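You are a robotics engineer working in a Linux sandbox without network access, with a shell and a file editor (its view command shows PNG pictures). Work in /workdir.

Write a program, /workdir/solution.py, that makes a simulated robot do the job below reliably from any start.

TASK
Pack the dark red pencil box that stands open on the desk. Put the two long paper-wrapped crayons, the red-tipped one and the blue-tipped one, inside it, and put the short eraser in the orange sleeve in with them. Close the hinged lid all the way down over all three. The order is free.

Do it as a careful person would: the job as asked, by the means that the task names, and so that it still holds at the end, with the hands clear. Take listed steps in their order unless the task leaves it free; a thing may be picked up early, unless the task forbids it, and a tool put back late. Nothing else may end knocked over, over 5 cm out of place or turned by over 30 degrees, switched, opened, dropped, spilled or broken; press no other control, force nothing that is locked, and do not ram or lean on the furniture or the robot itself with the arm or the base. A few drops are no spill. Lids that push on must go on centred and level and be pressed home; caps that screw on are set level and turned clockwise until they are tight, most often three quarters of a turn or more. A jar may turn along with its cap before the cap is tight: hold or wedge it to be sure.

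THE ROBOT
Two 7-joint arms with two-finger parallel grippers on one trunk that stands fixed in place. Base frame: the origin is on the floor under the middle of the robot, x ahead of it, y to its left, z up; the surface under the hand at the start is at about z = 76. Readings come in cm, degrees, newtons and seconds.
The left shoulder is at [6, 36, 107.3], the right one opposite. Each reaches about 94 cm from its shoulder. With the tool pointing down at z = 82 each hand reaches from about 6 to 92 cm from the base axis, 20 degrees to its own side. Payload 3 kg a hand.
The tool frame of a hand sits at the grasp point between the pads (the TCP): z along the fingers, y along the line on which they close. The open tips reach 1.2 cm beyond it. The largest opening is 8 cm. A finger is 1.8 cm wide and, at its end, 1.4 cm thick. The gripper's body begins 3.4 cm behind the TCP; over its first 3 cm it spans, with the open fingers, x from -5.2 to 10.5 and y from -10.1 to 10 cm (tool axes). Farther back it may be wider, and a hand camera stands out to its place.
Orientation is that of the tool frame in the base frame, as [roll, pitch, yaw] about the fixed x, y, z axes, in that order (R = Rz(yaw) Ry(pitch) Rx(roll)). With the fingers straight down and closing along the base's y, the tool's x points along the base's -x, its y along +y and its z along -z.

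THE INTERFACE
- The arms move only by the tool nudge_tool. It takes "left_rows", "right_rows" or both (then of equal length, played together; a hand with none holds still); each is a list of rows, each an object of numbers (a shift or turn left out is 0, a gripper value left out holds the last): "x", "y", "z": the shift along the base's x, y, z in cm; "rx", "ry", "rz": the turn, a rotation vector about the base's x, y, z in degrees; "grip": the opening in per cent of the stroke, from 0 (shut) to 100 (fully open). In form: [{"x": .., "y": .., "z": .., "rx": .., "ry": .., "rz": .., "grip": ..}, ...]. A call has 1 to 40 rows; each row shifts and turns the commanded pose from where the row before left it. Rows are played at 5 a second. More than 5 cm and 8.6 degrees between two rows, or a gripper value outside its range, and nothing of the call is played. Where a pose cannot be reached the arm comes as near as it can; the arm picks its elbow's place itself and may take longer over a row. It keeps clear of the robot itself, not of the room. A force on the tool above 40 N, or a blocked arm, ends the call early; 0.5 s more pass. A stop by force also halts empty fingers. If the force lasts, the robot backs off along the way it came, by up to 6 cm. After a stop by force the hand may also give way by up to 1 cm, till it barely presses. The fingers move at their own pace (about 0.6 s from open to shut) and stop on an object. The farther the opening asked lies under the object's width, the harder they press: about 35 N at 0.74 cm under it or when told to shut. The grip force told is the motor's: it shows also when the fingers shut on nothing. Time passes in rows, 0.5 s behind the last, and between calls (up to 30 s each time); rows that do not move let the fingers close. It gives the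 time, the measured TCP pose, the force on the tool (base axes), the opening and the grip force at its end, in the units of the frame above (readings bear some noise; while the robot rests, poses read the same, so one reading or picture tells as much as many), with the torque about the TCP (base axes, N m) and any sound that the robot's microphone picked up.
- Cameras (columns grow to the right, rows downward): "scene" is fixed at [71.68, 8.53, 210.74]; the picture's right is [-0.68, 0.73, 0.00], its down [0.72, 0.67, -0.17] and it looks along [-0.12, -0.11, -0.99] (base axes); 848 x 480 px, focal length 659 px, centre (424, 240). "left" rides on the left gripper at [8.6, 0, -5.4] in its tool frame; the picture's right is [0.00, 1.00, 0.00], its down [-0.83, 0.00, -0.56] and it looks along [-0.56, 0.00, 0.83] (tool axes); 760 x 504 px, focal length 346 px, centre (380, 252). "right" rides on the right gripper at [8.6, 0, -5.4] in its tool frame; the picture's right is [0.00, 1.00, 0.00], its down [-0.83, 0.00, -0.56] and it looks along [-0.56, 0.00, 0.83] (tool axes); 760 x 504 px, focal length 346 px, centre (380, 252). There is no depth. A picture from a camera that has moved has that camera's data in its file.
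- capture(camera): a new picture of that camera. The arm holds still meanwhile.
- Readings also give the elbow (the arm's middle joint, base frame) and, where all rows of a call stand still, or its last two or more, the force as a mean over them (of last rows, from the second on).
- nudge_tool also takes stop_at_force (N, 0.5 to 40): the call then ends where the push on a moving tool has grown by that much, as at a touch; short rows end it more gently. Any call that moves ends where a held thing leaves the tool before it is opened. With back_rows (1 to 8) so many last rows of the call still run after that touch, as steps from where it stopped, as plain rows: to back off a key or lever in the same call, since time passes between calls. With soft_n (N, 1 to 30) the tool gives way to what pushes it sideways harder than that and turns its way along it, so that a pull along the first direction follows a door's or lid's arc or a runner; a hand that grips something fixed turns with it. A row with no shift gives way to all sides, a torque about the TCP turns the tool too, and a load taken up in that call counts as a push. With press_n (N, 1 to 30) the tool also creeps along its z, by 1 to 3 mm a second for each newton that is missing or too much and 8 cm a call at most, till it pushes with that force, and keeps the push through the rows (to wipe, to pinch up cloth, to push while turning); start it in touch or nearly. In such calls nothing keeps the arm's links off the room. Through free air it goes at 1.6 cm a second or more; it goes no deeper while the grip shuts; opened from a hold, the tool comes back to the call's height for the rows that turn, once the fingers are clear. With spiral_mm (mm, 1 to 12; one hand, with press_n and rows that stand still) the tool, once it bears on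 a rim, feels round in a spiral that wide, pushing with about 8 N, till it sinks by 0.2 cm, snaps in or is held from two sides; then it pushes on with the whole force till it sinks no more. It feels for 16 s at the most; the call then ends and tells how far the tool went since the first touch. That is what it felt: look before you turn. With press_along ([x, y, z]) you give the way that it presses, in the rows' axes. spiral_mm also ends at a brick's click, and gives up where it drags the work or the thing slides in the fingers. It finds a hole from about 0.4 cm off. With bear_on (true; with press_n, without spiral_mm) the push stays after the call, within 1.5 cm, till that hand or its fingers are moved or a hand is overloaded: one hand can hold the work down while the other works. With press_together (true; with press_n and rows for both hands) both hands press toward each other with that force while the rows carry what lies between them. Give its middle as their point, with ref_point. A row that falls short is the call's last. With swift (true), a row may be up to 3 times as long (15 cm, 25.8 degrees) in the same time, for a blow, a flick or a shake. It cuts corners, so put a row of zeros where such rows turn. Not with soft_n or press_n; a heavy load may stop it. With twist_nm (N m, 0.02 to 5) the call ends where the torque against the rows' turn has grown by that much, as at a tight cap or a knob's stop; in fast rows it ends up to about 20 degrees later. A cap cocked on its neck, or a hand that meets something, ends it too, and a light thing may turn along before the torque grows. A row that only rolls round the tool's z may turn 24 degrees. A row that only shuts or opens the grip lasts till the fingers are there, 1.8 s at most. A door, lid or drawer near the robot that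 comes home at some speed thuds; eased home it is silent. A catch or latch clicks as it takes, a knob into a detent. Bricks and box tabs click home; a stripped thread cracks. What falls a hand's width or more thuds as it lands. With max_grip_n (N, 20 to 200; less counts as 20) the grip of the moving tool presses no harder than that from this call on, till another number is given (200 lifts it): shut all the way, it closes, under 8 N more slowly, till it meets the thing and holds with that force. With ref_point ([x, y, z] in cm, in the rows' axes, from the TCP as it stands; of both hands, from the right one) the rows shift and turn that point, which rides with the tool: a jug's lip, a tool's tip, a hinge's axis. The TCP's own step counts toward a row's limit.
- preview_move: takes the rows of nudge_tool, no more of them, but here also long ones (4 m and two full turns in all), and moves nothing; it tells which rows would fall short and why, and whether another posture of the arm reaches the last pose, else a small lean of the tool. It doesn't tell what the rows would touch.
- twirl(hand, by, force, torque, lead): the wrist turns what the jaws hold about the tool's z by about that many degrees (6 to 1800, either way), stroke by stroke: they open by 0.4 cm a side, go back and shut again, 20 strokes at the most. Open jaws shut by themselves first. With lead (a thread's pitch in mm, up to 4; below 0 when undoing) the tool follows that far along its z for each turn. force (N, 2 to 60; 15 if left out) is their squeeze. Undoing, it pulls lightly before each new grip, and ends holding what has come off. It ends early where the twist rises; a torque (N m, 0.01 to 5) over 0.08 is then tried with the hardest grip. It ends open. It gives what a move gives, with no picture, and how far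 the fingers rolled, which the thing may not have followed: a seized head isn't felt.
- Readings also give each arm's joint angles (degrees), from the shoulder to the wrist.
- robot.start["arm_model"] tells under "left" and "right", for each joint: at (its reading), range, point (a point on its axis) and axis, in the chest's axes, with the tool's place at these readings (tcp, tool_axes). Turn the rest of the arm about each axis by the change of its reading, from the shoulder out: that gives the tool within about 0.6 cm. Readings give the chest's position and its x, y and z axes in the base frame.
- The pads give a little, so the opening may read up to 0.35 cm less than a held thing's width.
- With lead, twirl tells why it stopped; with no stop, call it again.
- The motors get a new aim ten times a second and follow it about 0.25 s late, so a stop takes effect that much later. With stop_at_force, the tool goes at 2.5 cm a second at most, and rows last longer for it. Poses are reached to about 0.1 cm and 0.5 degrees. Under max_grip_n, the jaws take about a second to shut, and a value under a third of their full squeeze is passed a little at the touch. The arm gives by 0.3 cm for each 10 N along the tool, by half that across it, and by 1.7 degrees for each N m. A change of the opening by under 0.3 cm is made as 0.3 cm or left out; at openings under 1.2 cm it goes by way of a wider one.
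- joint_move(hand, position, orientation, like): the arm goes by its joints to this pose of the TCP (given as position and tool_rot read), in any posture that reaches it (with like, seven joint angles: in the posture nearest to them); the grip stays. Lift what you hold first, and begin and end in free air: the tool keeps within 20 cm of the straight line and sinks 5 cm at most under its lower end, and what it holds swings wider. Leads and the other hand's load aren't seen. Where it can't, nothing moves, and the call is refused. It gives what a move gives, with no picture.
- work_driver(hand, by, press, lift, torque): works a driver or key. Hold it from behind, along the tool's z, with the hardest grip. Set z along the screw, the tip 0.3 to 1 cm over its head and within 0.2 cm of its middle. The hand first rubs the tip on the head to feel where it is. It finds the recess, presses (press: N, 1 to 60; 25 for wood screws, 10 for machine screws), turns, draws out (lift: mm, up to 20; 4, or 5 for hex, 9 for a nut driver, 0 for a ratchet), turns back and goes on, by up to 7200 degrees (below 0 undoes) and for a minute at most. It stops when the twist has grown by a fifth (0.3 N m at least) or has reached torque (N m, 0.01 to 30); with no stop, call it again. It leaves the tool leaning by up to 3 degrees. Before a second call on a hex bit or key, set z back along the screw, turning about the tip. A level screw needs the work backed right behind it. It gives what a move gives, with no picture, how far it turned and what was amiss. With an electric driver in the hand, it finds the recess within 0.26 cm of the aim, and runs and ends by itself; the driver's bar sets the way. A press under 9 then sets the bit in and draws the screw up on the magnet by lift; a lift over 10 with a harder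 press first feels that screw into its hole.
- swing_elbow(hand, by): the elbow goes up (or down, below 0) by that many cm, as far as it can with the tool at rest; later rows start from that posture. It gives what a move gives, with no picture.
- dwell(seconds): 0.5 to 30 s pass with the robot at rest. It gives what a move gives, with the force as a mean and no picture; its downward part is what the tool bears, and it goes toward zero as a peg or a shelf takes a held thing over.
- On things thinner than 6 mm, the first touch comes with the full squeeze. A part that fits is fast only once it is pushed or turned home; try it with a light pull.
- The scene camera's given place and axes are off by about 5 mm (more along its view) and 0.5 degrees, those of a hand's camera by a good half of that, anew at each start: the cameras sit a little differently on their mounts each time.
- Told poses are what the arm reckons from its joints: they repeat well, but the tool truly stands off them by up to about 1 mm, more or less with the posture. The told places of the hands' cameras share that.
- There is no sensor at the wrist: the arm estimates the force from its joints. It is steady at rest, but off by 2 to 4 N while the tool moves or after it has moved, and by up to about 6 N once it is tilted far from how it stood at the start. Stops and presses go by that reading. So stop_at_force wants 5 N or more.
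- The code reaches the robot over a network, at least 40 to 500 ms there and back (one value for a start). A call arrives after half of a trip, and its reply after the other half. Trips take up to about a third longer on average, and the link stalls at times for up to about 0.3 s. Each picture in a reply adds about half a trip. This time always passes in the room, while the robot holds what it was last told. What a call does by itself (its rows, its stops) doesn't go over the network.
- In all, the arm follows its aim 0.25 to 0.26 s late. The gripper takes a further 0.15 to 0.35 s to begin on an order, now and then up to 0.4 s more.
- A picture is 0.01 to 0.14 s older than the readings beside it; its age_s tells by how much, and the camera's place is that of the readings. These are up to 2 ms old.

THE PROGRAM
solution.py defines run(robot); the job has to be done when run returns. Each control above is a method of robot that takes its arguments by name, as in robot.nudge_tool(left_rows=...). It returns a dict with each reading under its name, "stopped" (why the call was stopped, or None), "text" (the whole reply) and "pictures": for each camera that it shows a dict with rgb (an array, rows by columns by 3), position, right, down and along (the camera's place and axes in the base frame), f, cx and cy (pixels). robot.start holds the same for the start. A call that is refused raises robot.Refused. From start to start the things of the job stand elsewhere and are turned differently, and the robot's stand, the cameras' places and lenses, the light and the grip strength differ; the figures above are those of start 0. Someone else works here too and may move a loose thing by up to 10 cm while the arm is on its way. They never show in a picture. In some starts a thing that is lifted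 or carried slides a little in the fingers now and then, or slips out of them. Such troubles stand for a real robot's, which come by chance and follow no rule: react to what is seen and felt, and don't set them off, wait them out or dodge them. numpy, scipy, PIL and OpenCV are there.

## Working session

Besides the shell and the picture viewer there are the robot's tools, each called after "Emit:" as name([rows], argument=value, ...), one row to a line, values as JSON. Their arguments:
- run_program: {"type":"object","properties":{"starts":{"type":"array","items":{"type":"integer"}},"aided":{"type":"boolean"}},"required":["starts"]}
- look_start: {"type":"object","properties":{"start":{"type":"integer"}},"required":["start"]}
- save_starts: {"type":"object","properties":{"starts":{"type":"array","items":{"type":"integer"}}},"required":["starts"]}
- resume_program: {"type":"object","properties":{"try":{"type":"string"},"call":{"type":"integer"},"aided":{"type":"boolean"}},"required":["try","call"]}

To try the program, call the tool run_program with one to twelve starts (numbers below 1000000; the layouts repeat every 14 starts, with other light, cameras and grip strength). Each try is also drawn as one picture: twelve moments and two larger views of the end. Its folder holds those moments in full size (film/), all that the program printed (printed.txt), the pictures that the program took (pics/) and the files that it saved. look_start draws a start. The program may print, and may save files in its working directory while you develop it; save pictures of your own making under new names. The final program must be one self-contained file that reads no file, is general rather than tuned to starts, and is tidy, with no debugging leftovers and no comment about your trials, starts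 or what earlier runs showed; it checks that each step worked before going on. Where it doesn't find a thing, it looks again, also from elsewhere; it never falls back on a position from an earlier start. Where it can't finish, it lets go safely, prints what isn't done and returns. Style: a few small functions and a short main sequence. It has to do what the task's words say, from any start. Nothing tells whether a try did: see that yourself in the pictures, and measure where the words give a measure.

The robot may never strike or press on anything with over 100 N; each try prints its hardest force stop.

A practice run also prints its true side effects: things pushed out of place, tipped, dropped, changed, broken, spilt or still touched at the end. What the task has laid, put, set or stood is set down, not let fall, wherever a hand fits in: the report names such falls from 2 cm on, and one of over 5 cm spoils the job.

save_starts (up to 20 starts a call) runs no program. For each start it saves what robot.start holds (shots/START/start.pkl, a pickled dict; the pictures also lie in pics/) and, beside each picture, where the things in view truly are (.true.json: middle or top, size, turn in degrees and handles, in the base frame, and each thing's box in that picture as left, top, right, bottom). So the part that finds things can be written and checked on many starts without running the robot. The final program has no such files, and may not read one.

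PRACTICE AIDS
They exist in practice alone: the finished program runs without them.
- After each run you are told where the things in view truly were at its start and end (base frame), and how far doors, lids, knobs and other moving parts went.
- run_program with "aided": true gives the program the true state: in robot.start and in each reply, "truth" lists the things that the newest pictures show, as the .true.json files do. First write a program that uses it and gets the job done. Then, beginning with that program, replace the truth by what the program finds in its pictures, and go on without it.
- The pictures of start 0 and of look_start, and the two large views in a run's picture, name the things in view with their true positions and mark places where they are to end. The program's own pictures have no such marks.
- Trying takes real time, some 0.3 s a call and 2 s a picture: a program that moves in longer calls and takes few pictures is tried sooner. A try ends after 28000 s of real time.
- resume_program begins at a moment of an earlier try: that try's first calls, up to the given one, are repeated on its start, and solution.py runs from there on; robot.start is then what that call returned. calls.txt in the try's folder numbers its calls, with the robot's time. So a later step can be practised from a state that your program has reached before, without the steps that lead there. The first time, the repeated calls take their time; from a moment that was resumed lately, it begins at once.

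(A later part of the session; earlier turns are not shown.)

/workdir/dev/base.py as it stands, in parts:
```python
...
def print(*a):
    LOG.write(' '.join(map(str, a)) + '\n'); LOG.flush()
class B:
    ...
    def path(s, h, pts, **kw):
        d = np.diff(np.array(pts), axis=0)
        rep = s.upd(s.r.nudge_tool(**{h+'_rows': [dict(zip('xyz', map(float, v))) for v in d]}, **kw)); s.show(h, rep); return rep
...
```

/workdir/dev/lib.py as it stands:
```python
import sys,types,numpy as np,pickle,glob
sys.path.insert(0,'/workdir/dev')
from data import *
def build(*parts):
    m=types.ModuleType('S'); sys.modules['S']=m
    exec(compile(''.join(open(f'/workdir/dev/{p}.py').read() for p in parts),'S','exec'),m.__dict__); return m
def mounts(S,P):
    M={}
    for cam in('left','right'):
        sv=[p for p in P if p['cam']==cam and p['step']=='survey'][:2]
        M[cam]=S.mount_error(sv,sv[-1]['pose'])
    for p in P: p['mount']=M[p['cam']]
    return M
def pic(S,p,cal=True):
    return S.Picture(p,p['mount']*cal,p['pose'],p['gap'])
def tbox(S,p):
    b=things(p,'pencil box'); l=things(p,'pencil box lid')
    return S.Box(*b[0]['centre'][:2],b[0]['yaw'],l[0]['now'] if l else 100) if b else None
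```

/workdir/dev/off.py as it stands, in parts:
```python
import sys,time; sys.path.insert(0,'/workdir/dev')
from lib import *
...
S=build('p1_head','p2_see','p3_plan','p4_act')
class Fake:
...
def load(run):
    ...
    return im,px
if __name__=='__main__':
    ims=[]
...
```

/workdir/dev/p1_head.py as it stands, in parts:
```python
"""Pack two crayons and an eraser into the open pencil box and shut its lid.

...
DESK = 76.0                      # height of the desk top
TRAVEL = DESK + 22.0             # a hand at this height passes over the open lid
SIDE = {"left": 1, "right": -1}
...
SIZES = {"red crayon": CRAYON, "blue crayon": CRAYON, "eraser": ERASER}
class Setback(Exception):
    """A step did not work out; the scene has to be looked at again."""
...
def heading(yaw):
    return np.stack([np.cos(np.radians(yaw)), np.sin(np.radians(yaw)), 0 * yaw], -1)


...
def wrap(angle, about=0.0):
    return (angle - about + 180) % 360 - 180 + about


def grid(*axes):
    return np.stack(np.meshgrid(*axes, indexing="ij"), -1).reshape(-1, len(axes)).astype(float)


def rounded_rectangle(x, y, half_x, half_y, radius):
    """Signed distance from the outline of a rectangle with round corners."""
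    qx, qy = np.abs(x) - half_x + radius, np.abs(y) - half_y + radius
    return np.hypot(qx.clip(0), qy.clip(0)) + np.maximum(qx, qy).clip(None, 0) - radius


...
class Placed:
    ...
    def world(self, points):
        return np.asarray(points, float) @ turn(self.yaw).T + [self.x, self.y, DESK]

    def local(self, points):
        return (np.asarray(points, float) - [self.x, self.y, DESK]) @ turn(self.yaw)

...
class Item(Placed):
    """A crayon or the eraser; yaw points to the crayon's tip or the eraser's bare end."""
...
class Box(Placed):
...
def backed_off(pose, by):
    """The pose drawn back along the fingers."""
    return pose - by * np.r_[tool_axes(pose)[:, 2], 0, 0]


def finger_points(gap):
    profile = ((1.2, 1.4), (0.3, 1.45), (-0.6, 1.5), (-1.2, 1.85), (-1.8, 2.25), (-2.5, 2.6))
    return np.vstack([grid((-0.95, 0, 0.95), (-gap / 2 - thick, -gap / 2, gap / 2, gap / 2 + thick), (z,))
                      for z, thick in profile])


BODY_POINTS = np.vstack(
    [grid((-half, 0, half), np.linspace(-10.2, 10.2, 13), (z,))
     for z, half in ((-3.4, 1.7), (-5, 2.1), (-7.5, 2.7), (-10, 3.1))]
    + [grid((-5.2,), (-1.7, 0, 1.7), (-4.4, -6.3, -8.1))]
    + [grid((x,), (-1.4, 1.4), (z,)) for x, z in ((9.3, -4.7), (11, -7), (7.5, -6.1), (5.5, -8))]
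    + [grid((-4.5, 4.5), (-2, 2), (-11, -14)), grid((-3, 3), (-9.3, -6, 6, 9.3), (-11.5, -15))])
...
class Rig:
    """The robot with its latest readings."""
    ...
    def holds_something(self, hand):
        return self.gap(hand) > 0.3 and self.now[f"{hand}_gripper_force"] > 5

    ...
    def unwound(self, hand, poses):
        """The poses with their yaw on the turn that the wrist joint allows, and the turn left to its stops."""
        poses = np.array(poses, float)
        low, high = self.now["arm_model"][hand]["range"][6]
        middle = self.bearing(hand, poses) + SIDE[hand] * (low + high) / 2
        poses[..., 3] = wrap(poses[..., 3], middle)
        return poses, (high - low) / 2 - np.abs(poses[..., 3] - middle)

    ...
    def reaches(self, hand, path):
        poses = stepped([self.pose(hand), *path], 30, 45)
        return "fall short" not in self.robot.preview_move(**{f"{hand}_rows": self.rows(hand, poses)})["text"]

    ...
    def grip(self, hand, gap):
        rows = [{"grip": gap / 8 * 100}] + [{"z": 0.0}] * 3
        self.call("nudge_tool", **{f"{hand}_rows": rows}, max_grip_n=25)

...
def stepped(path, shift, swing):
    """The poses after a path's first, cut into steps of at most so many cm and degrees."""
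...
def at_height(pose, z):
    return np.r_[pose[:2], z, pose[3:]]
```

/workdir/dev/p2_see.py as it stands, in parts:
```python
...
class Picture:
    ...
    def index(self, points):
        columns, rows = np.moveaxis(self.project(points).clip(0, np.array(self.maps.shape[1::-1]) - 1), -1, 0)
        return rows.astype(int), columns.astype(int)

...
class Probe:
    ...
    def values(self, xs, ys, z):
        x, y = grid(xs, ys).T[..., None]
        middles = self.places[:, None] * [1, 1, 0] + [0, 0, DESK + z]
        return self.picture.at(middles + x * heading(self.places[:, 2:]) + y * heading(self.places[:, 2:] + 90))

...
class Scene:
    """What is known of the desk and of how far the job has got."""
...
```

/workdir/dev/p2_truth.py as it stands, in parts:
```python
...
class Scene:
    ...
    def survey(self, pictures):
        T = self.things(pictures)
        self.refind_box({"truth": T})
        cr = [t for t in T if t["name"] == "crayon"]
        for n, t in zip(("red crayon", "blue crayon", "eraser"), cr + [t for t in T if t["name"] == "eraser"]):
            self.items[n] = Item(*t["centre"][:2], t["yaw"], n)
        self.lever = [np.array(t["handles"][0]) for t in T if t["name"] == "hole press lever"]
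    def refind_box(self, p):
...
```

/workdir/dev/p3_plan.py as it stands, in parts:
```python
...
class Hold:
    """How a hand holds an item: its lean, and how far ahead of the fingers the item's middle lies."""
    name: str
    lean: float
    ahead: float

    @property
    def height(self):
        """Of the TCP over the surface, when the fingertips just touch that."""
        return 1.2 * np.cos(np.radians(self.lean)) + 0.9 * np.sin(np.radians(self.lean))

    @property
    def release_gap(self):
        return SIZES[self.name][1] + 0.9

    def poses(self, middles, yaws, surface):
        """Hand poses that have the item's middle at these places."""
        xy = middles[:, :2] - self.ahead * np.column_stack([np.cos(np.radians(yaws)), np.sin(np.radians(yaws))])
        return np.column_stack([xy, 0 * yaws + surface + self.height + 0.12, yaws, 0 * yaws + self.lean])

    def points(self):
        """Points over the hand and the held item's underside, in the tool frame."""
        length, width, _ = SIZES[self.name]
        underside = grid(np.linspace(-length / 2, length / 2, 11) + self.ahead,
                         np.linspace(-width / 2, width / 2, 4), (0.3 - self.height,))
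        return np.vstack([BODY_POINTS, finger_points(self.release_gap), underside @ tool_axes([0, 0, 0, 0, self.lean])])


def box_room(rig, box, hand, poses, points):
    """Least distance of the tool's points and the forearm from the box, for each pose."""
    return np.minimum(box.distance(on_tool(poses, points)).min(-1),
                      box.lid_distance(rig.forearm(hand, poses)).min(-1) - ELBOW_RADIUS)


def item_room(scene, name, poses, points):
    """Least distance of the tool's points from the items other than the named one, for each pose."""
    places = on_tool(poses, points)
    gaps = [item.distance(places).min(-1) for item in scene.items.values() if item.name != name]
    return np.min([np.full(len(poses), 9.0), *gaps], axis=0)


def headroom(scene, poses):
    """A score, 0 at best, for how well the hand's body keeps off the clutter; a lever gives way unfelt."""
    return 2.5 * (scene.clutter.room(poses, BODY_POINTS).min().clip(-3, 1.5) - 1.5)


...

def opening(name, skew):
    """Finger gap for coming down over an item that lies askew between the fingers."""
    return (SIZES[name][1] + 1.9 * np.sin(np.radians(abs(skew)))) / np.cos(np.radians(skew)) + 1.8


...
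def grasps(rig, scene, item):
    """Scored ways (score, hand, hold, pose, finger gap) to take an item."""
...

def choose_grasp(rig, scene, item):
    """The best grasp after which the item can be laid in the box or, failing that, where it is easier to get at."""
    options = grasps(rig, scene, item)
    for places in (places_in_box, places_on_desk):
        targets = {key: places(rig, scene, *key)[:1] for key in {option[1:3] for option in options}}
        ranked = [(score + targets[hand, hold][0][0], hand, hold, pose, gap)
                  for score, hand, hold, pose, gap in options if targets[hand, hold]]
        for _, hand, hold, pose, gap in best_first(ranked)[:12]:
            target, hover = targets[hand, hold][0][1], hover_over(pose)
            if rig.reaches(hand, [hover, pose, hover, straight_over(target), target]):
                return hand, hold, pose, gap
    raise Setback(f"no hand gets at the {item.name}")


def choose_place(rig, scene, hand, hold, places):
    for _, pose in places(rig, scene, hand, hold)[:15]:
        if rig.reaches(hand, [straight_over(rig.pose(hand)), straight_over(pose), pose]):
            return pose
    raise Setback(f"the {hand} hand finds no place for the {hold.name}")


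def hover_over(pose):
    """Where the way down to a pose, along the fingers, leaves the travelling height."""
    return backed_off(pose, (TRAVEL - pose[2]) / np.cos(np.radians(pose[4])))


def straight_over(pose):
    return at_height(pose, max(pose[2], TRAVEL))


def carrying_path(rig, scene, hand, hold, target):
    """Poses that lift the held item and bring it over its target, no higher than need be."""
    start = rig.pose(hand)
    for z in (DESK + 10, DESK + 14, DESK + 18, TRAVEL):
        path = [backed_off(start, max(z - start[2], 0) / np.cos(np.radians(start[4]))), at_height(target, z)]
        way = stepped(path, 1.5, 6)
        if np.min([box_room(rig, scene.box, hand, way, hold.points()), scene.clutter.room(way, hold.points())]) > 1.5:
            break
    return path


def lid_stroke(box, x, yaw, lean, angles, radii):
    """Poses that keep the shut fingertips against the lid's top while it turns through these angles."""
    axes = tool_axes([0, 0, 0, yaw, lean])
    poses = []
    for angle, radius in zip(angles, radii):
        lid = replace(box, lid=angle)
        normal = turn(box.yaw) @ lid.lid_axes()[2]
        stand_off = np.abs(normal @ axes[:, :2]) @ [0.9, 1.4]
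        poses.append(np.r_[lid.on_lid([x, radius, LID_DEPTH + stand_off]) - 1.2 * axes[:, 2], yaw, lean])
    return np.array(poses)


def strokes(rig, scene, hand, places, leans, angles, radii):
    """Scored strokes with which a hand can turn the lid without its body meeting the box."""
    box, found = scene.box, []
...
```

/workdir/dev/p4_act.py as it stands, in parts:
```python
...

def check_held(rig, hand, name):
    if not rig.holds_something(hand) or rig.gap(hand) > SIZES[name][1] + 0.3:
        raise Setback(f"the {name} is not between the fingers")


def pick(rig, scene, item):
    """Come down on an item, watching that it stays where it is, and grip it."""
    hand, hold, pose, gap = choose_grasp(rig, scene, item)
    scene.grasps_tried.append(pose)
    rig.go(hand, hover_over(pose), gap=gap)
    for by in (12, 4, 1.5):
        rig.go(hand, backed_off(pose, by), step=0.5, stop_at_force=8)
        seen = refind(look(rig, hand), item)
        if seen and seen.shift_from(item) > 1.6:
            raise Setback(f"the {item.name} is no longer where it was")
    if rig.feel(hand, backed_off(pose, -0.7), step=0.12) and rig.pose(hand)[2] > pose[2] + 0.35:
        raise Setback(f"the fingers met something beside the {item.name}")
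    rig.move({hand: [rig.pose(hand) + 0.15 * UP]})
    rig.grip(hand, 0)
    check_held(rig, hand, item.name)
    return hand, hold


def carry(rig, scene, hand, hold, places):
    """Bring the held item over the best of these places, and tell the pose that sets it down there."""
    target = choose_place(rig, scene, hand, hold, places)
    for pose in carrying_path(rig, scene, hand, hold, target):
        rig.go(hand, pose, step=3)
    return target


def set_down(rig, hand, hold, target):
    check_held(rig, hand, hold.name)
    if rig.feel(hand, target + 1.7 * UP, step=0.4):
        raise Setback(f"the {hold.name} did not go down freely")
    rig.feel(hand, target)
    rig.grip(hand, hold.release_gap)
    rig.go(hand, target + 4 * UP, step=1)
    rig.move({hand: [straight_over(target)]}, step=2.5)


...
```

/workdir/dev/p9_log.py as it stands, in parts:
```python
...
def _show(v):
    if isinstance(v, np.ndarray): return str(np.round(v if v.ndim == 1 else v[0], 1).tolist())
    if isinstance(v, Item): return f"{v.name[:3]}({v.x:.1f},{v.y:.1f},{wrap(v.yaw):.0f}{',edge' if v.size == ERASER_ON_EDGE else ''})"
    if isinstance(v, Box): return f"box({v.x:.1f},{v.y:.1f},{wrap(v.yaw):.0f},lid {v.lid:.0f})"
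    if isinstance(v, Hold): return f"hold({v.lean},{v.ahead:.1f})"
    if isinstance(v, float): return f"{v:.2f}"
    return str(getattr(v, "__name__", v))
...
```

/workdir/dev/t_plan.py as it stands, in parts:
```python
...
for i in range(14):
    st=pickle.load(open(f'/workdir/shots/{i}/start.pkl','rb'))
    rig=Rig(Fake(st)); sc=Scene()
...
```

View /workdir/runs/013_start21/film.png

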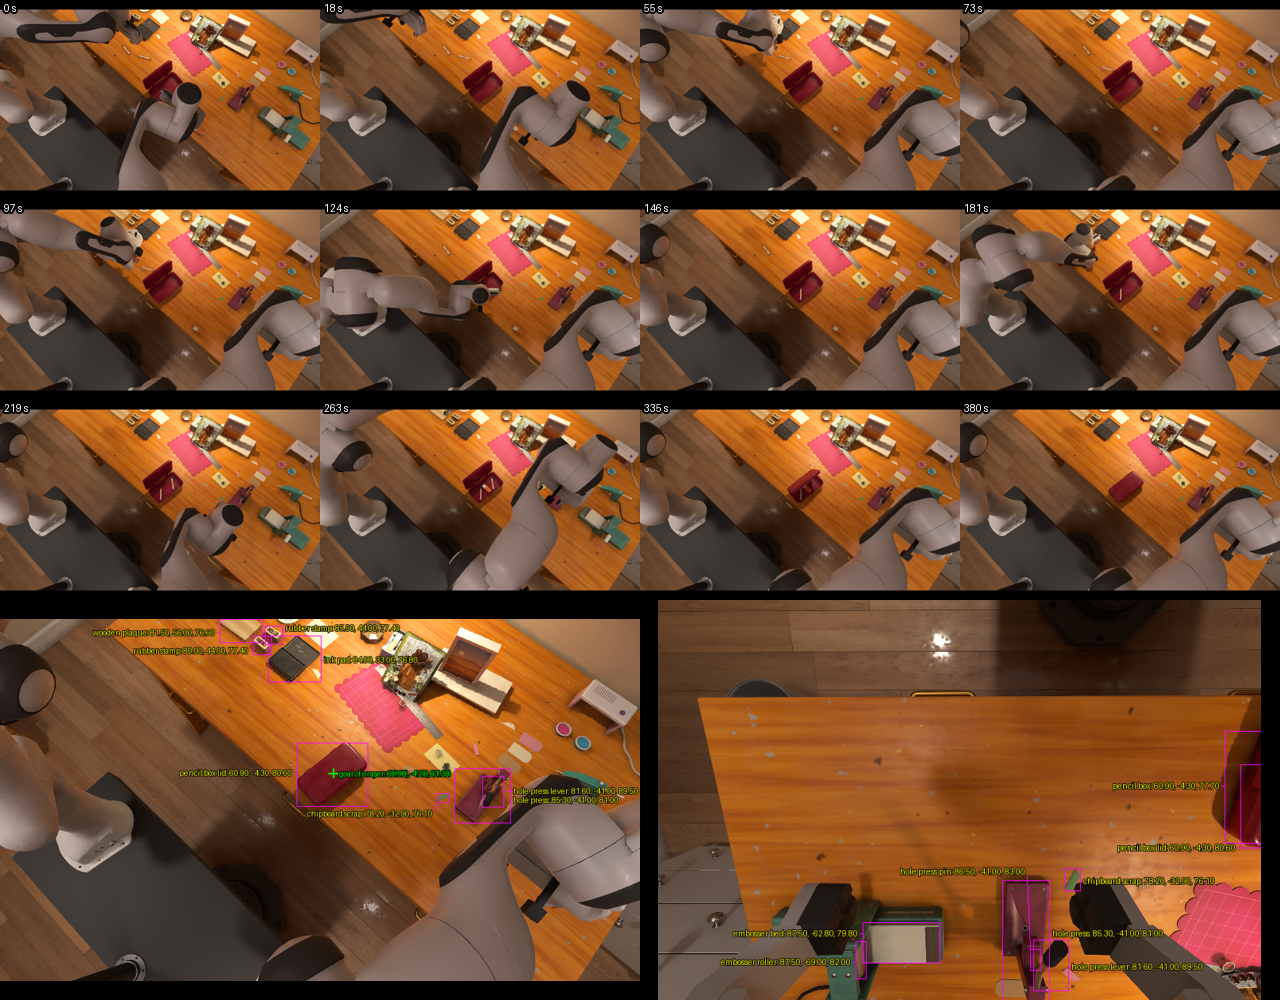

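```bash
cd /workdir; cat > dev/mc.py <<'E'
import sys,json,time; sys.path.insert(0,'/workdir/dev')
from off import *
class NoClutter:
    def __init__(s,e): s.edge=e
    def room(s,poses,points): return np.full(np.shape(poses)[:-1],5.0)
def layout(i):
    st=pickle.load(open(f'/workdir/shots/{i}/start.pkl','rb')); T={}
    for cam in('scene','left','right'):
        for t in json.load(open(f'/workdir/shots/{i}/pics/000_{cam}.true.json'))['things']: T[t['name'],tuple(t['centre'])]=t
    T=list(T.values()); sc=S.Scene()
    b=[t for t in T if t['name']=='pencil box'][0]; sc.box=S.Box(*b['centre'][:2],b['yaw'])
    for n,t in zip(S.SIZES,[t for t in T if t['name']=='crayon']+[t for t in T if t['name']=='eraser']): sc.items[n]=S.Item(*t['centre'][:2],t['yaw'],n,S.SIZES[n])
    sc.clutter=NoClutter([t for t in T if t['name']=='hole press lever'][0]['centre'][0]-31.6)
    return S.Rig(Fake(st)),sc
def moved(rng,sc,it):
    while True:
        a,r=rng.uniform(0,360),rng.uniform(4,10)
        n=S.replace(it,x=it.x+r*S.heading(a)[0],y=it.y+r*S.heading(a)[1])
        line=n.world(S.grid(np.linspace(-.5,.5,9)*n.size[0],(-n.size[1]/2,n.size[1]/2),(0.5,)))
        x,y,_=sc.box.local(line).T
        if S.rounded_rectangle(x,y,10.15,5.25,2.2).min()>.3 and line[:,0].min()>sc.clutter.edge and line[:,0].max()<sc.clutter.edge+28: return n
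if __name__=='__main__':
    rng=np.random.default_rng(0); N=bad=relay=0
    for i in range(14):
        rig,sc=layout(i)
        for name,it in list(sc.items.items()):
            for k in range(int(sys.argv[1])):
                n=sc.items[name]=moved(rng,sc,it); N+=1
                if np.hypot(n.x-sc.box.x,n.y-sc.box.y)>24 and n.x<72: continue
                g=S.grasps(rig,sc,n)
                if not g: bad+=1; print(i,name,'local',sc.box.local([n.x,n.y,76])[:2],round(S.wrap(2*(n.yaw-sc.box.yaw))/2),'at',round(n.x),round(n.y))
            sc.items[name]=it
    print(N,bad)
E
time python3 dev/mc.py 12
```

```text
1 blue crayon local [ 0.4 15.3] -5 at 49 14
2 red crayon local [9.3 8. ] 27 at 63 1
2 eraser local [0.2 8.9] 74 at 61 -8
2 eraser local [3.2 8.9] 74 at 61 -5
3 eraser local [-8.9  8.7] -66 at 61 -10Traceback (most recent call last):
  File "/workdir/dev/mc.py", line 25, in <module>
    rig,sc=layout(i)
           ~~~~~~^^^
  File "/workdir/dev/mc.py", line 13, in layout
    sc.clutter=NoClutter([t for t in T if t['name']=='hole press lever'][0]['centre'][0]-31.6)
                         ~~~~~~~~~~~~~~~~~~~~~~~~~~~~~~~~~~~~~~~~~~~~~~~^^^
IndexError: list index out of range

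real	1m1.603s
user	1m0.445s
sys	0m0.186s
```

```bash
cd /workdir; python3 - <<'E'
s=open('dev/p3_plan.py').read()
s=s.replace('''    """How a hand holds an item: its lean, and how far ahead of the fingers the item's middle lies."""
    name: str
    lean: float
''','''    """How a hand holds an item: the width between the fingers, the lean, and how far ahead its middle lies."""
    name: str
    length: float
    width: float
    lean: float
''')
s=s.replace("        return SIZES[self.name][1] + 0.9","        return self.width + 0.9")
s=s.replace('''        xy = middles[:, :2] - self.ahead * np.column_stack([np.cos(np.radians(yaws)), np.sin(np.radians(yaws))])
''','''        xy = middles[:, :2] - self.ahead * heading(yaws)[:, :2]
''')
s=s.replace('''        length, width, _ = SIZES[self.name]
        underside = grid(np.linspace(-length / 2, length / 2, 11) + self.ahead,
                         np.linspace(-width / 2, width / 2, 4), (0.3 - self.height,))
''','''        underside = grid(np.linspace(-0.5, 0.5, 11) * self.length + self.ahead,
                         np.linspace(-0.5, 0.5, 4) * self.width, (0.3 - self.height,))
''')
a=s.index('def opening('); b=s.index('def choose_grasp(')
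s=s[:a]+'''def ways_to_hold(item):
    """Holds, each with the hand's turn from the item, its skew to that, and the finger gap to come down with.

    Fingers that shut on an item askew turn it into line, which gets at items beside the box or behind its lid.
    """
    for lean, share, quarter, skew in product(
            (0, 12, 22), (0, 0.15, 0.3, 0.5, 0.7, 0.85), range(4), (0, -15, 15, -30, 30, -45, 45, -60, 60)):
        length, width = np.roll(SIZES[item.name][:2], quarter)
        sin, cos = np.sin(np.radians(abs(skew))), np.cos(np.radians(skew))
        gap, overlap = (width + 1.9 * sin) / cos + 1.8, (width / 2 * sin + 0.9) / cos
        if gap <= 8 and (skew == 0 or (1 - share) * length / 2 > overlap):
            yield Hold(item.name, length, width, lean, share * length / 2), 90 * quarter, skew, gap


def grasp_score(rig, scene, hand, hold, pose, gap):
    """How freely a hand comes down to a pose along its fingers; None where it cannot."""
    way = np.array([backed_off(pose, by) for by in (0, 2.5, 5, 8, 11, 14, 17)])
    ease, fingers = rig.ease(hand, way).min(), finger_points(gap)
    if ease <= 0:
        return None
    free = box_room(rig, scene.box, hand, way, np.vstack([BODY_POINTS, fingers])).min()
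    if free <= 0.1:
        return None
    apart = min(item_room(scene, hold.name, way[:1], fingers)[0], scene.clutter.room(way[:2], fingers).min())
    tried = sum(np.hypot(*(pose - old)[:2]) < 1 and abs(wrap(2 * (pose - old)[3])) < 40 for old in scene.grasps_tried)
    return (2.5 * (min(free, 1.2) + min(apart, 1.0)) + 0.3 * min(free, 3) + headroom(scene, way)
            + 0.6 * ease - 1.5 * tried)


def grasps(rig, scene, item):
    """Scored ways (score, hand, hold, pose, finger gap) to take an item."""
    found = []
    for hand, (hold, across, skew, gap) in product(SIDE, ways_to_hold(item)):
        pose = hold.poses(np.array([[item.x, item.y]]), np.array([item.yaw + across]), DESK)[0]
        pose = rig.unwound(hand, pose + [0, 0, 0, skew, 0])[0]
        score = grasp_score(rig, scene, hand, hold, pose, gap)
        if score is not None:
            awkward = (0.015 * hold.lean + 0.02 * abs(skew) + 0.2 * gap + 8 * (hold.ahead / hold.length) ** 2
                       - 0.01 * SIDE[hand] * item.y)
            found.append((score - awkward, hand, hold, pose, gap))
    return found


'''+s[b:]
a=s.index('def choose_place('); b=s.index('def lid_stroke(')
s=s[:a]+'''def hover_over(pose):
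    """Where the way down to a pose, along the fingers, leaves the travelling height."""
    return backed_off(pose, (TRAVEL - pose[2]) / np.cos(np.radians(pose[4])))


def straight_over(pose):
    return at_height(pose, max(pose[2], TRAVEL))


def carrying_path(rig, scene, hand, hold, target):
    """Poses that lift the held item, straight up if there is room, and bring it over its target no higher than need be."""
    def room(*path):
        way = stepped(path, 1.5, 6)
        return np.min([box_room(rig, scene.box, hand, way, hold.points()), scene.clutter.room(way, hold.points())])

    start = rig.pose(hand)
    top = max(straight_over(start), hover_over(start), key=lambda top: min(room(start, top), 3 * rig.ease(hand, top), 1))
    for z in (DESK + 10, DESK + 14, DESK + 18, TRAVEL):
        lifted = start if z <= start[2] else start + (top - start) * (z - start[2]) / (top[2] - start[2])
        if room(lifted, at_height(target, z)) > 1.5:
            break
    return [lifted, at_height(target, z)]


def choose_place(rig, scene, hand, hold, places):
    """The best of these places that the arm gets to, and the path that brings the held item over it."""
    for _, target in places(rig, scene, hand, hold)[:15]:
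        path = carrying_path(rig, scene, hand, hold, target)
        if rig.reaches(hand, [*path, target, straight_over(target)]):
            return target, path
    raise Setback(f"the {hand} hand finds no place for the {hold.name}")


'''+s[b:]
open('dev/p3_plan.py','w').write(s)
s=open('dev/p4_act.py').read()
s=s.replace('''def check_held(rig, hand, name):
    if not rig.holds_something(hand) or rig.gap(hand) > SIZES[name][1] + 0.3:
        raise Setback(f"the {name} is not between the fingers")''','''def check_held(rig, hand, hold):
    if not rig.holds_something(hand) or rig.gap(hand) > hold.width + 0.3:
        raise Setback(f"the {hold.name} is not between the fingers")''')
s=s.replace("check_held(rig, hand, item.name)","check_held(rig, hand, hold)").replace("check_held(rig, hand, hold.name)","check_held(rig, hand, hold)")
s=s.replace('''    target = choose_place(rig, scene, hand, hold, places)
    for pose in carrying_path(rig, scene, hand, hold, target):
''','''    target, path = choose_place(rig, scene, hand, hold, places)
    for pose in path:
''')
open('dev/p4_act.py','w').write(s)
s=open('dev/p1_head.py').read()
s=s.replace('''rows = [{"grip": gap / 8 * 100}] +''','''rows = [{"grip": min(gap / 8, 1) * 100}] +''')
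open('dev/p1_head.py','w').write(s)
s=open('dev/p9_log.py').read()
s=s.replace('''f"hold({v.lean},{v.ahead:.1f})"''','''f"hold(w{v.width},{v.lean},{v.ahead:.1f})"''').replace('''    if isinstance(v, float)''','''    if isinstance(v, list): return " ".join(map(_show, v))
    if isinstance(v, float)''')
open('dev/p9_log.py','w').write(s)
s=open('dev/mc.py').read()
s=s.replace("NoClutter([t for t in T if t['name']=='hole press lever'][0]['centre'][0]-31.6)","NoClutter([50,40,50,45,45,50,45,50,45,50,40,50,45,45][i])")
s=s.replace("if np.hypot(n.x-sc.box.x,n.y-sc.box.y)>24 and n.x<72: continue","if np.hypot(n.x-sc.box.x,n.y-sc.box.y)>19 and n.x<74: continue")
open('dev/mc.py','w').write(s)
E
time python3 dev/mc.py 12
```

```text
2 eraser local [0.2 8.9] 74 at 61 -8
2 eraser local [3.2 8.9] 74 at 61 -5
3 eraser local [-8.9  8.7] -66 at 61 -10
3 eraser local [1.1 9.7] -66 at 51 -8
10 blue crayon local [11.5  1.4] 88 at 47 24
504 5
real	1m5.711s
user	1m3.349s
sys	0m0.205s
```

```bash
cd /workdir; cat dev/mk.sh; dev/mk.sh; wc -l solution.py dev/p*.py; cat dev/p1_head.py
```

```text
#!/bin/sh
cd /workdir/dev
if [ "$1" = final ]; then cat p1_head.py p2_see.py p3_plan.py p4_act.py > ../solution.py; else cat p1_head.py p2_see.py p3_plan.py p4_act.py p9_log.py > ../solution.py; fi
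python3 -m py_compile ../solution.py && wc -l ../solution.py
1105 ../solution.py
  1105 solution.py
   286 dev/p1_head.py
   305 dev/p2_see.py
    44 dev/p2_truth.py
   254 dev/p3_plan.py
   191 dev/p4_act.py
    69 dev/p9_log.py
  2254 total
"""Pack two crayons and an eraser into the open pencil box and shut its lid.

Lengths are in cm and angles in degrees. A hand pose is [x, y, z, yaw, lean]: yaw is the way
the hand's camera faces, and lean tips the hand's body back toward the camera's side.
"""
from dataclasses import astuple, dataclass, replace
from itertools import product

import cv2
import numpy as np
from scipy import ndimage
from scipy.spatial.distance import cdist
from scipy.spatial.transform import Rotation

DESK = 76.0                      # height of the desk top
TRAVEL = DESK + 22.0             # a hand at this height passes over the open lid
SIDE = {"left": 1, "right": -1}
UP = np.array([0.0, 0.0, 1.0, 0.0, 0.0])

# The box, in its own frame: x along it, y toward the hinge, z up from the desk.
HALF_LENGTH, HALF_WIDTH, CORNER = 10.15, 5.25, 2.2
RIM, FLOOR, WALL, TAPER = 3.4, 0.3, 0.2, 0.1
HINGE, LID_DEPTH, LID_OPEN = 5.55, 1.85, 100.0
LID_HALF_SHUT = 52.0             # from here on, a push on the lid pins the box to the desk

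CRAYON, ERASER, ERASER_ON_EDGE = (9.2, 0.8, 0.8), (6.2, 2.2, 1.2), (6.2, 1.2, 2.2)
SIZES = {"red crayon": CRAYON, "blue crayon": CRAYON, "eraser": ERASER}


class Setback(Exception):
    """A step did not work out; the scene has to be looked at again."""


# ---------------------------------------------------------------- geometry

def heading(yaw):
    return np.stack([np.cos(np.radians(yaw)), np.sin(np.radians(yaw)), 0 * yaw], -1)


def turn(yaw):
    return np.column_stack([heading(yaw), heading(yaw + 90), [0, 0, 1]])


def wrap(angle, about=0.0):
    return (angle - about + 180) % 360 - 180 + about


def grid(*axes):
    return np.stack(np.meshgrid(*axes, indexing="ij"), -1).reshape(-1, len(axes)).astype(float)


def rounded_rectangle(x, y, half_x, half_y, radius):
    """Signed distance from the outline of a rectangle with round corners."""
    qx, qy = np.abs(x) - half_x + radius, np.abs(y) - half_y + radius
    return np.hypot(qx.clip(0), qy.clip(0)) + np.maximum(qx, qy).clip(None, 0) - radius


def prism(across, along):
    """Signed distance from a prism, given those from its outline and from its end faces."""
    return np.hypot(across.clip(0), along.clip(0)) + np.maximum(across, along).clip(None, 0)


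@dataclass(frozen=True)
class Placed:
    x: float
    y: float
    yaw: float

    def world(self, points):
        return np.asarray(points, float) @ turn(self.yaw).T + [self.x, self.y, DESK]

    def local(self, points):
        return (np.asarray(points, float) - [self.x, self.y, DESK]) @ turn(self.yaw)

    def shift_from(self, other):
        """How far the ends lie from those of the other, whichever way round they are taken."""
        ends = grid((-4, 4), (0,), (0,))
        return min(np.linalg.norm(self.world(ends) - other.world(way * ends), axis=1).max() for way in (1, -1))


@dataclass(frozen=True)
class Item(Placed):
    """A crayon or the eraser; yaw points to the crayon's tip or the eraser's bare end."""
    name: str
    size: tuple

    def corners(self):
        length, width, height = self.size
        return self.world(grid((-length / 2, length / 2), (-width / 2, width / 2), (0, height)))

    def distance(self, points):
        length, width, height = self.size
        x, y, z = np.moveaxis(self.local(points), -1, 0)
        return prism(rounded_rectangle(x, y, length / 2, width / 2, 0.1), z - height - FLOOR)


@dataclass(frozen=True)
class Box(Placed):
    lid: float = LID_OPEN

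    def lid_axes(self):
        """Rows: along the hinge, from the hinge to the lid's front, out of the lid's top."""
        c, s = np.cos(np.radians(self.lid)), np.sin(np.radians(self.lid))
        return np.array([[1, 0, 0], [0, -c, s], [0, s, c]])

    def on_lid(self, points):
        return self.world(np.asarray(points, float) @ self.lid_axes() + [0, HINGE, RIM])

    def wall_distance(self, points):
        x, y, z = np.moveaxis(self.local(points), -1, 0)
        inset = TAPER * (RIM - z).clip(0) + WALL / 2
        outline = rounded_rectangle(x, y, HALF_LENGTH, HALF_WIDTH, CORNER) + inset
        return prism(np.abs(outline) - WALL / 2, z - RIM)

    def lid_distance(self, points):
        x, r, n = np.moveaxis((self.local(points) - [0, HINGE, RIM]) @ self.lid_axes().T, -1, 0)
        shell = prism(rounded_rectangle(x, r - HINGE, HALF_LENGTH, HALF_WIDTH, CORNER),
                      np.abs(n - LID_DEPTH / 2) - LID_DEPTH / 2)
        tab = prism(rounded_rectangle(x, r - HINGE - HALF_WIDTH - 0.2, 1.6, 0.2, 0.1), np.abs(n) - 1.0)
        return np.minimum(shell, tab)

    def distance(self, points):
        return np.minimum(self.wall_distance(points), self.lid_distance(points))

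    def holds(self, item):
        """Whether the item lies within the rim; a crayon's tip does not count, as it may not show on the floor."""
        half = item.size[0] / 2
        x, y, _ = self.local(item.world(grid((-half, min(half, 3.4)), (0,), (0,)))).T
        return bool((rounded_rectangle(x, y, HALF_LENGTH, HALF_WIDTH, CORNER) < 0.1).all())


# ---------------------------------------------------------------- the hands

def tool_axes(poses):
    """Rotation matrices (columns: the tool's axes) of one pose or an array of poses."""
    yaw, lean = np.radians(np.moveaxis(np.asarray(poses, float)[..., 3:], -1, 0))
    ahead = np.stack([np.cos(yaw), np.sin(yaw), 0 * yaw], -1)
    z = ahead * np.sin(lean)[..., None] - np.cos(lean)[..., None] * [0, 0, 1]
    y = np.stack([-np.sin(yaw), np.cos(yaw), 0 * yaw], -1)
    return np.stack([np.cross(y, z), y, z], -1)


def on_tool(poses, points):
    """Points of the tool frame in the base frame, for one pose or an array of poses."""
    poses = np.asarray(poses, float)
    return points @ np.swapaxes(tool_axes(poses), -1, -2) + poses[..., None, :3]


def backed_off(pose, by):
    """The pose drawn back along the fingers."""
    return pose - by * np.r_[tool_axes(pose)[:, 2], 0, 0]


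def finger_points(gap):
    profile = ((1.2, 1.4), (0.3, 1.45), (-0.6, 1.5), (-1.2, 1.85), (-1.8, 2.25), (-2.5, 2.6))
    return np.vstack([grid((-0.95, 0, 0.95), (-gap / 2 - thick, -gap / 2, gap / 2, gap / 2 + thick), (z,))
                      for z, thick in profile])


BODY_POINTS = np.vstack(
    [grid((-half, 0, half), np.linspace(-10.2, 10.2, 13), (z,))
     for z, half in ((-3.4, 1.7), (-5, 2.1), (-7.5, 2.7), (-10, 3.1))]
    + [grid((-5.2,), (-1.7, 0, 1.7), (-4.4, -6.3, -8.1))]
    + [grid((x,), (-1.4, 1.4), (z,)) for x, z in ((9.3, -4.7), (11, -7), (7.5, -6.1), (5.5, -8))]
    + [grid((-4.5, 4.5), (-2, 2), (-11, -14)), grid((-3, 3), (-9.3, -6, 6, 9.3), (-11.5, -15))])
ELBOW_RADIUS = 7.0               # of the joint housing and the forearm behind the wrist


class Rig:
    """The robot with its latest readings."""

    def __init__(self, robot):
        self.robot, self.now, self.mounts = robot, dict(robot.start), {}
        chest, axes = np.array(self.now["chest position"]), np.array(self.now["chest axes"])
        self.shoulder = {hand: chest + self.now["arm_model"][hand]["point"][0] @ axes for hand in SIDE}

    def call(self, control, **arguments):
        reply = getattr(self.robot, control)(**arguments)
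        self.now.update(reply)
        return reply

    def gap(self, hand):
        return self.now[f"{hand}_finger_gap"]

    def holds_something(self, hand):
        return self.gap(hand) > 0.3 and self.now[f"{hand}_gripper_force"] > 5

    def rotation(self, hand):
        return Rotation.from_euler("xyz", self.now[f"{hand}_tool_rot"], degrees=True).as_matrix()

    def bearing(self, hand, poses):
        out = np.asarray(poses)[..., :2] - self.shoulder[hand][:2]
        return np.degrees(np.arctan2(out[..., 1], out[..., 0]))

    def pose(self, hand):
        """The measured pose, its yaw unwound to match the wrist joint."""
        position, axes = self.now[f"{hand}_position"], self.rotation(hand)
        wrist = self.now[f"{hand}_joint angles"][6]
        yaw = wrap(np.degrees(np.arctan2(-axes[0, 1], axes[1, 1])),
                   self.bearing(hand, position) + SIDE[hand] * wrist)
        return np.r_[position, yaw, np.degrees(np.arctan2(axes[:, 2] @ heading(yaw), -axes[2, 2]))]

    def unwound(self, hand, poses):
        """The poses with their yaw on the turn that the wrist joint allows, and the turn left to its stops."""
        poses = np.array(poses, float)
        low, high = self.now["arm_model"][hand]["range"][6]
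        middle = self.bearing(hand, poses) + SIDE[hand] * (low + high) / 2
        poses[..., 3] = wrap(poses[..., 3], middle)
        return poses, (high - low) / 2 - np.abs(poses[..., 3] - middle)

    def forearm(self, hand, poses):
        """Rough places of the joint housing behind the wrist and of two points up the forearm."""
        axis = tool_axes(poses)[..., 2]
        wrist = np.asarray(poses)[..., :3] - 20.7 * axis
        inward = self.shoulder[hand] - wrist
        inward -= axis * (inward * axis).sum(-1, keepdims=True)
        housing = wrist + 8.8 * inward / np.linalg.norm(inward, axis=-1, keepdims=True)
        toward = self.shoulder[hand] + [0, 0, 30] - housing
        return np.stack([housing + share * toward for share in (0, 0.18, 0.36)], -2)

    def ease(self, hand, poses):
        """Rough comfort of poses, up to 1; it is 0 at the end of the reach or the wrist's turn and by the other arm."""
        spare = 71.0 - np.linalg.norm(self.forearm(hand, poses)[..., 0, :] - self.shoulder[hand], axis=-1)
        across = SIDE[hand] * np.asarray(poses)[..., 1] + 28
        return np.min([spare / 4, (self.unwound(hand, poses)[1] - 6) / 20, across / 4], axis=0).clip(None, 1)

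    def rows(self, hand, poses):
        """Rows that lead from the measured pose through the given ones."""
        places = np.vstack([self.now[f"{hand}_position"], np.asarray(poses)[:, :3]])
        axes = Rotation.from_matrix(np.concatenate([[self.rotation(hand)], tool_axes(poses)]))
        steps = np.hstack([np.diff(places, axis=0), (axes[1:] * axes[:-1].inv()).as_rotvec(degrees=True)])
        return [dict(zip(("x", "y", "z", "rx", "ry", "rz"), step.tolist())) for step in steps]

    def reaches(self, hand, path):
        poses = stepped([self.pose(hand), *path], 30, 45)
        return "fall short" not in self.robot.preview_move(**{f"{hand}_rows": self.rows(hand, poses)})["text"]

    def move(self, paths, step=4.0, gap=None, **options):
        """Lead each hand through its poses, by so many cm a row; tell why it stopped early, if it did."""
        rows = {hand: self.rows(hand, stepped([self.pose(hand), *path], step, 7)) for hand, path in paths.items()}
        count = max(map(len, rows.values()))
        for hand in rows:
            rows[hand] += [{"z": 0.0}] * (count - len(rows[hand]))
            if gap is not None:
                rows[hand][0]["grip"] = gap / 8 * 100
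        for first in range(0, count, 40):
            part = {f"{hand}_rows": rows[hand][first:first + 40] for hand in rows}
            stopped = self.call("nudge_tool", **part, **options)["stopped"]
            if stopped:
                return stopped
        return None

    def go(self, hand, *path, **options):
        """A move through free air that has to arrive."""
        stopped = self.move({hand: path}, **options)
        if not stopped and np.linalg.norm(self.pose(hand)[:3] - path[-1][:3]) > 0.3:
            stopped = self.move({hand: path[-1:]}, step=1.0)
        if stopped or np.linalg.norm(self.pose(hand)[:3] - path[-1][:3]) > 0.8:
            raise Setback(f"the {hand} hand did not get where it was sent ({stopped})")

    def feel(self, hand, pose, step=0.15):
        """Creep toward a pose until something is touched; tell whether it was."""
        return bool(self.move({hand: [pose]}, step=step, stop_at_force=6))

    def grip(self, hand, gap):
        rows = [{"grip": min(gap / 8, 1) * 100}] + [{"z": 0.0}] * 3
        self.call("nudge_tool", **{f"{hand}_rows": rows}, max_grip_n=25)

    def press(self, hand, force, **options):
        rows = [{"z": 0.0}] * 8
        return self.call("nudge_tool", **{f"{hand}_rows": rows}, press_n=force, press_along=[0, 0, -1], **options)


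def stepped(path, shift, swing):
    """The poses after a path's first, cut into steps of at most so many cm and degrees."""
    poses = []
    for a, b in zip(path, path[1:]):
        count = int(np.ceil(max(np.linalg.norm((b - a)[:3]) / shift, np.linalg.norm((b - a)[3:]) / swing, 1)))
        poses += list(np.linspace(a, b, count + 1)[1:])
    return np.array(poses)


def at_height(pose, z):
    return np.r_[pose[:2], z, pose[3:]]
```

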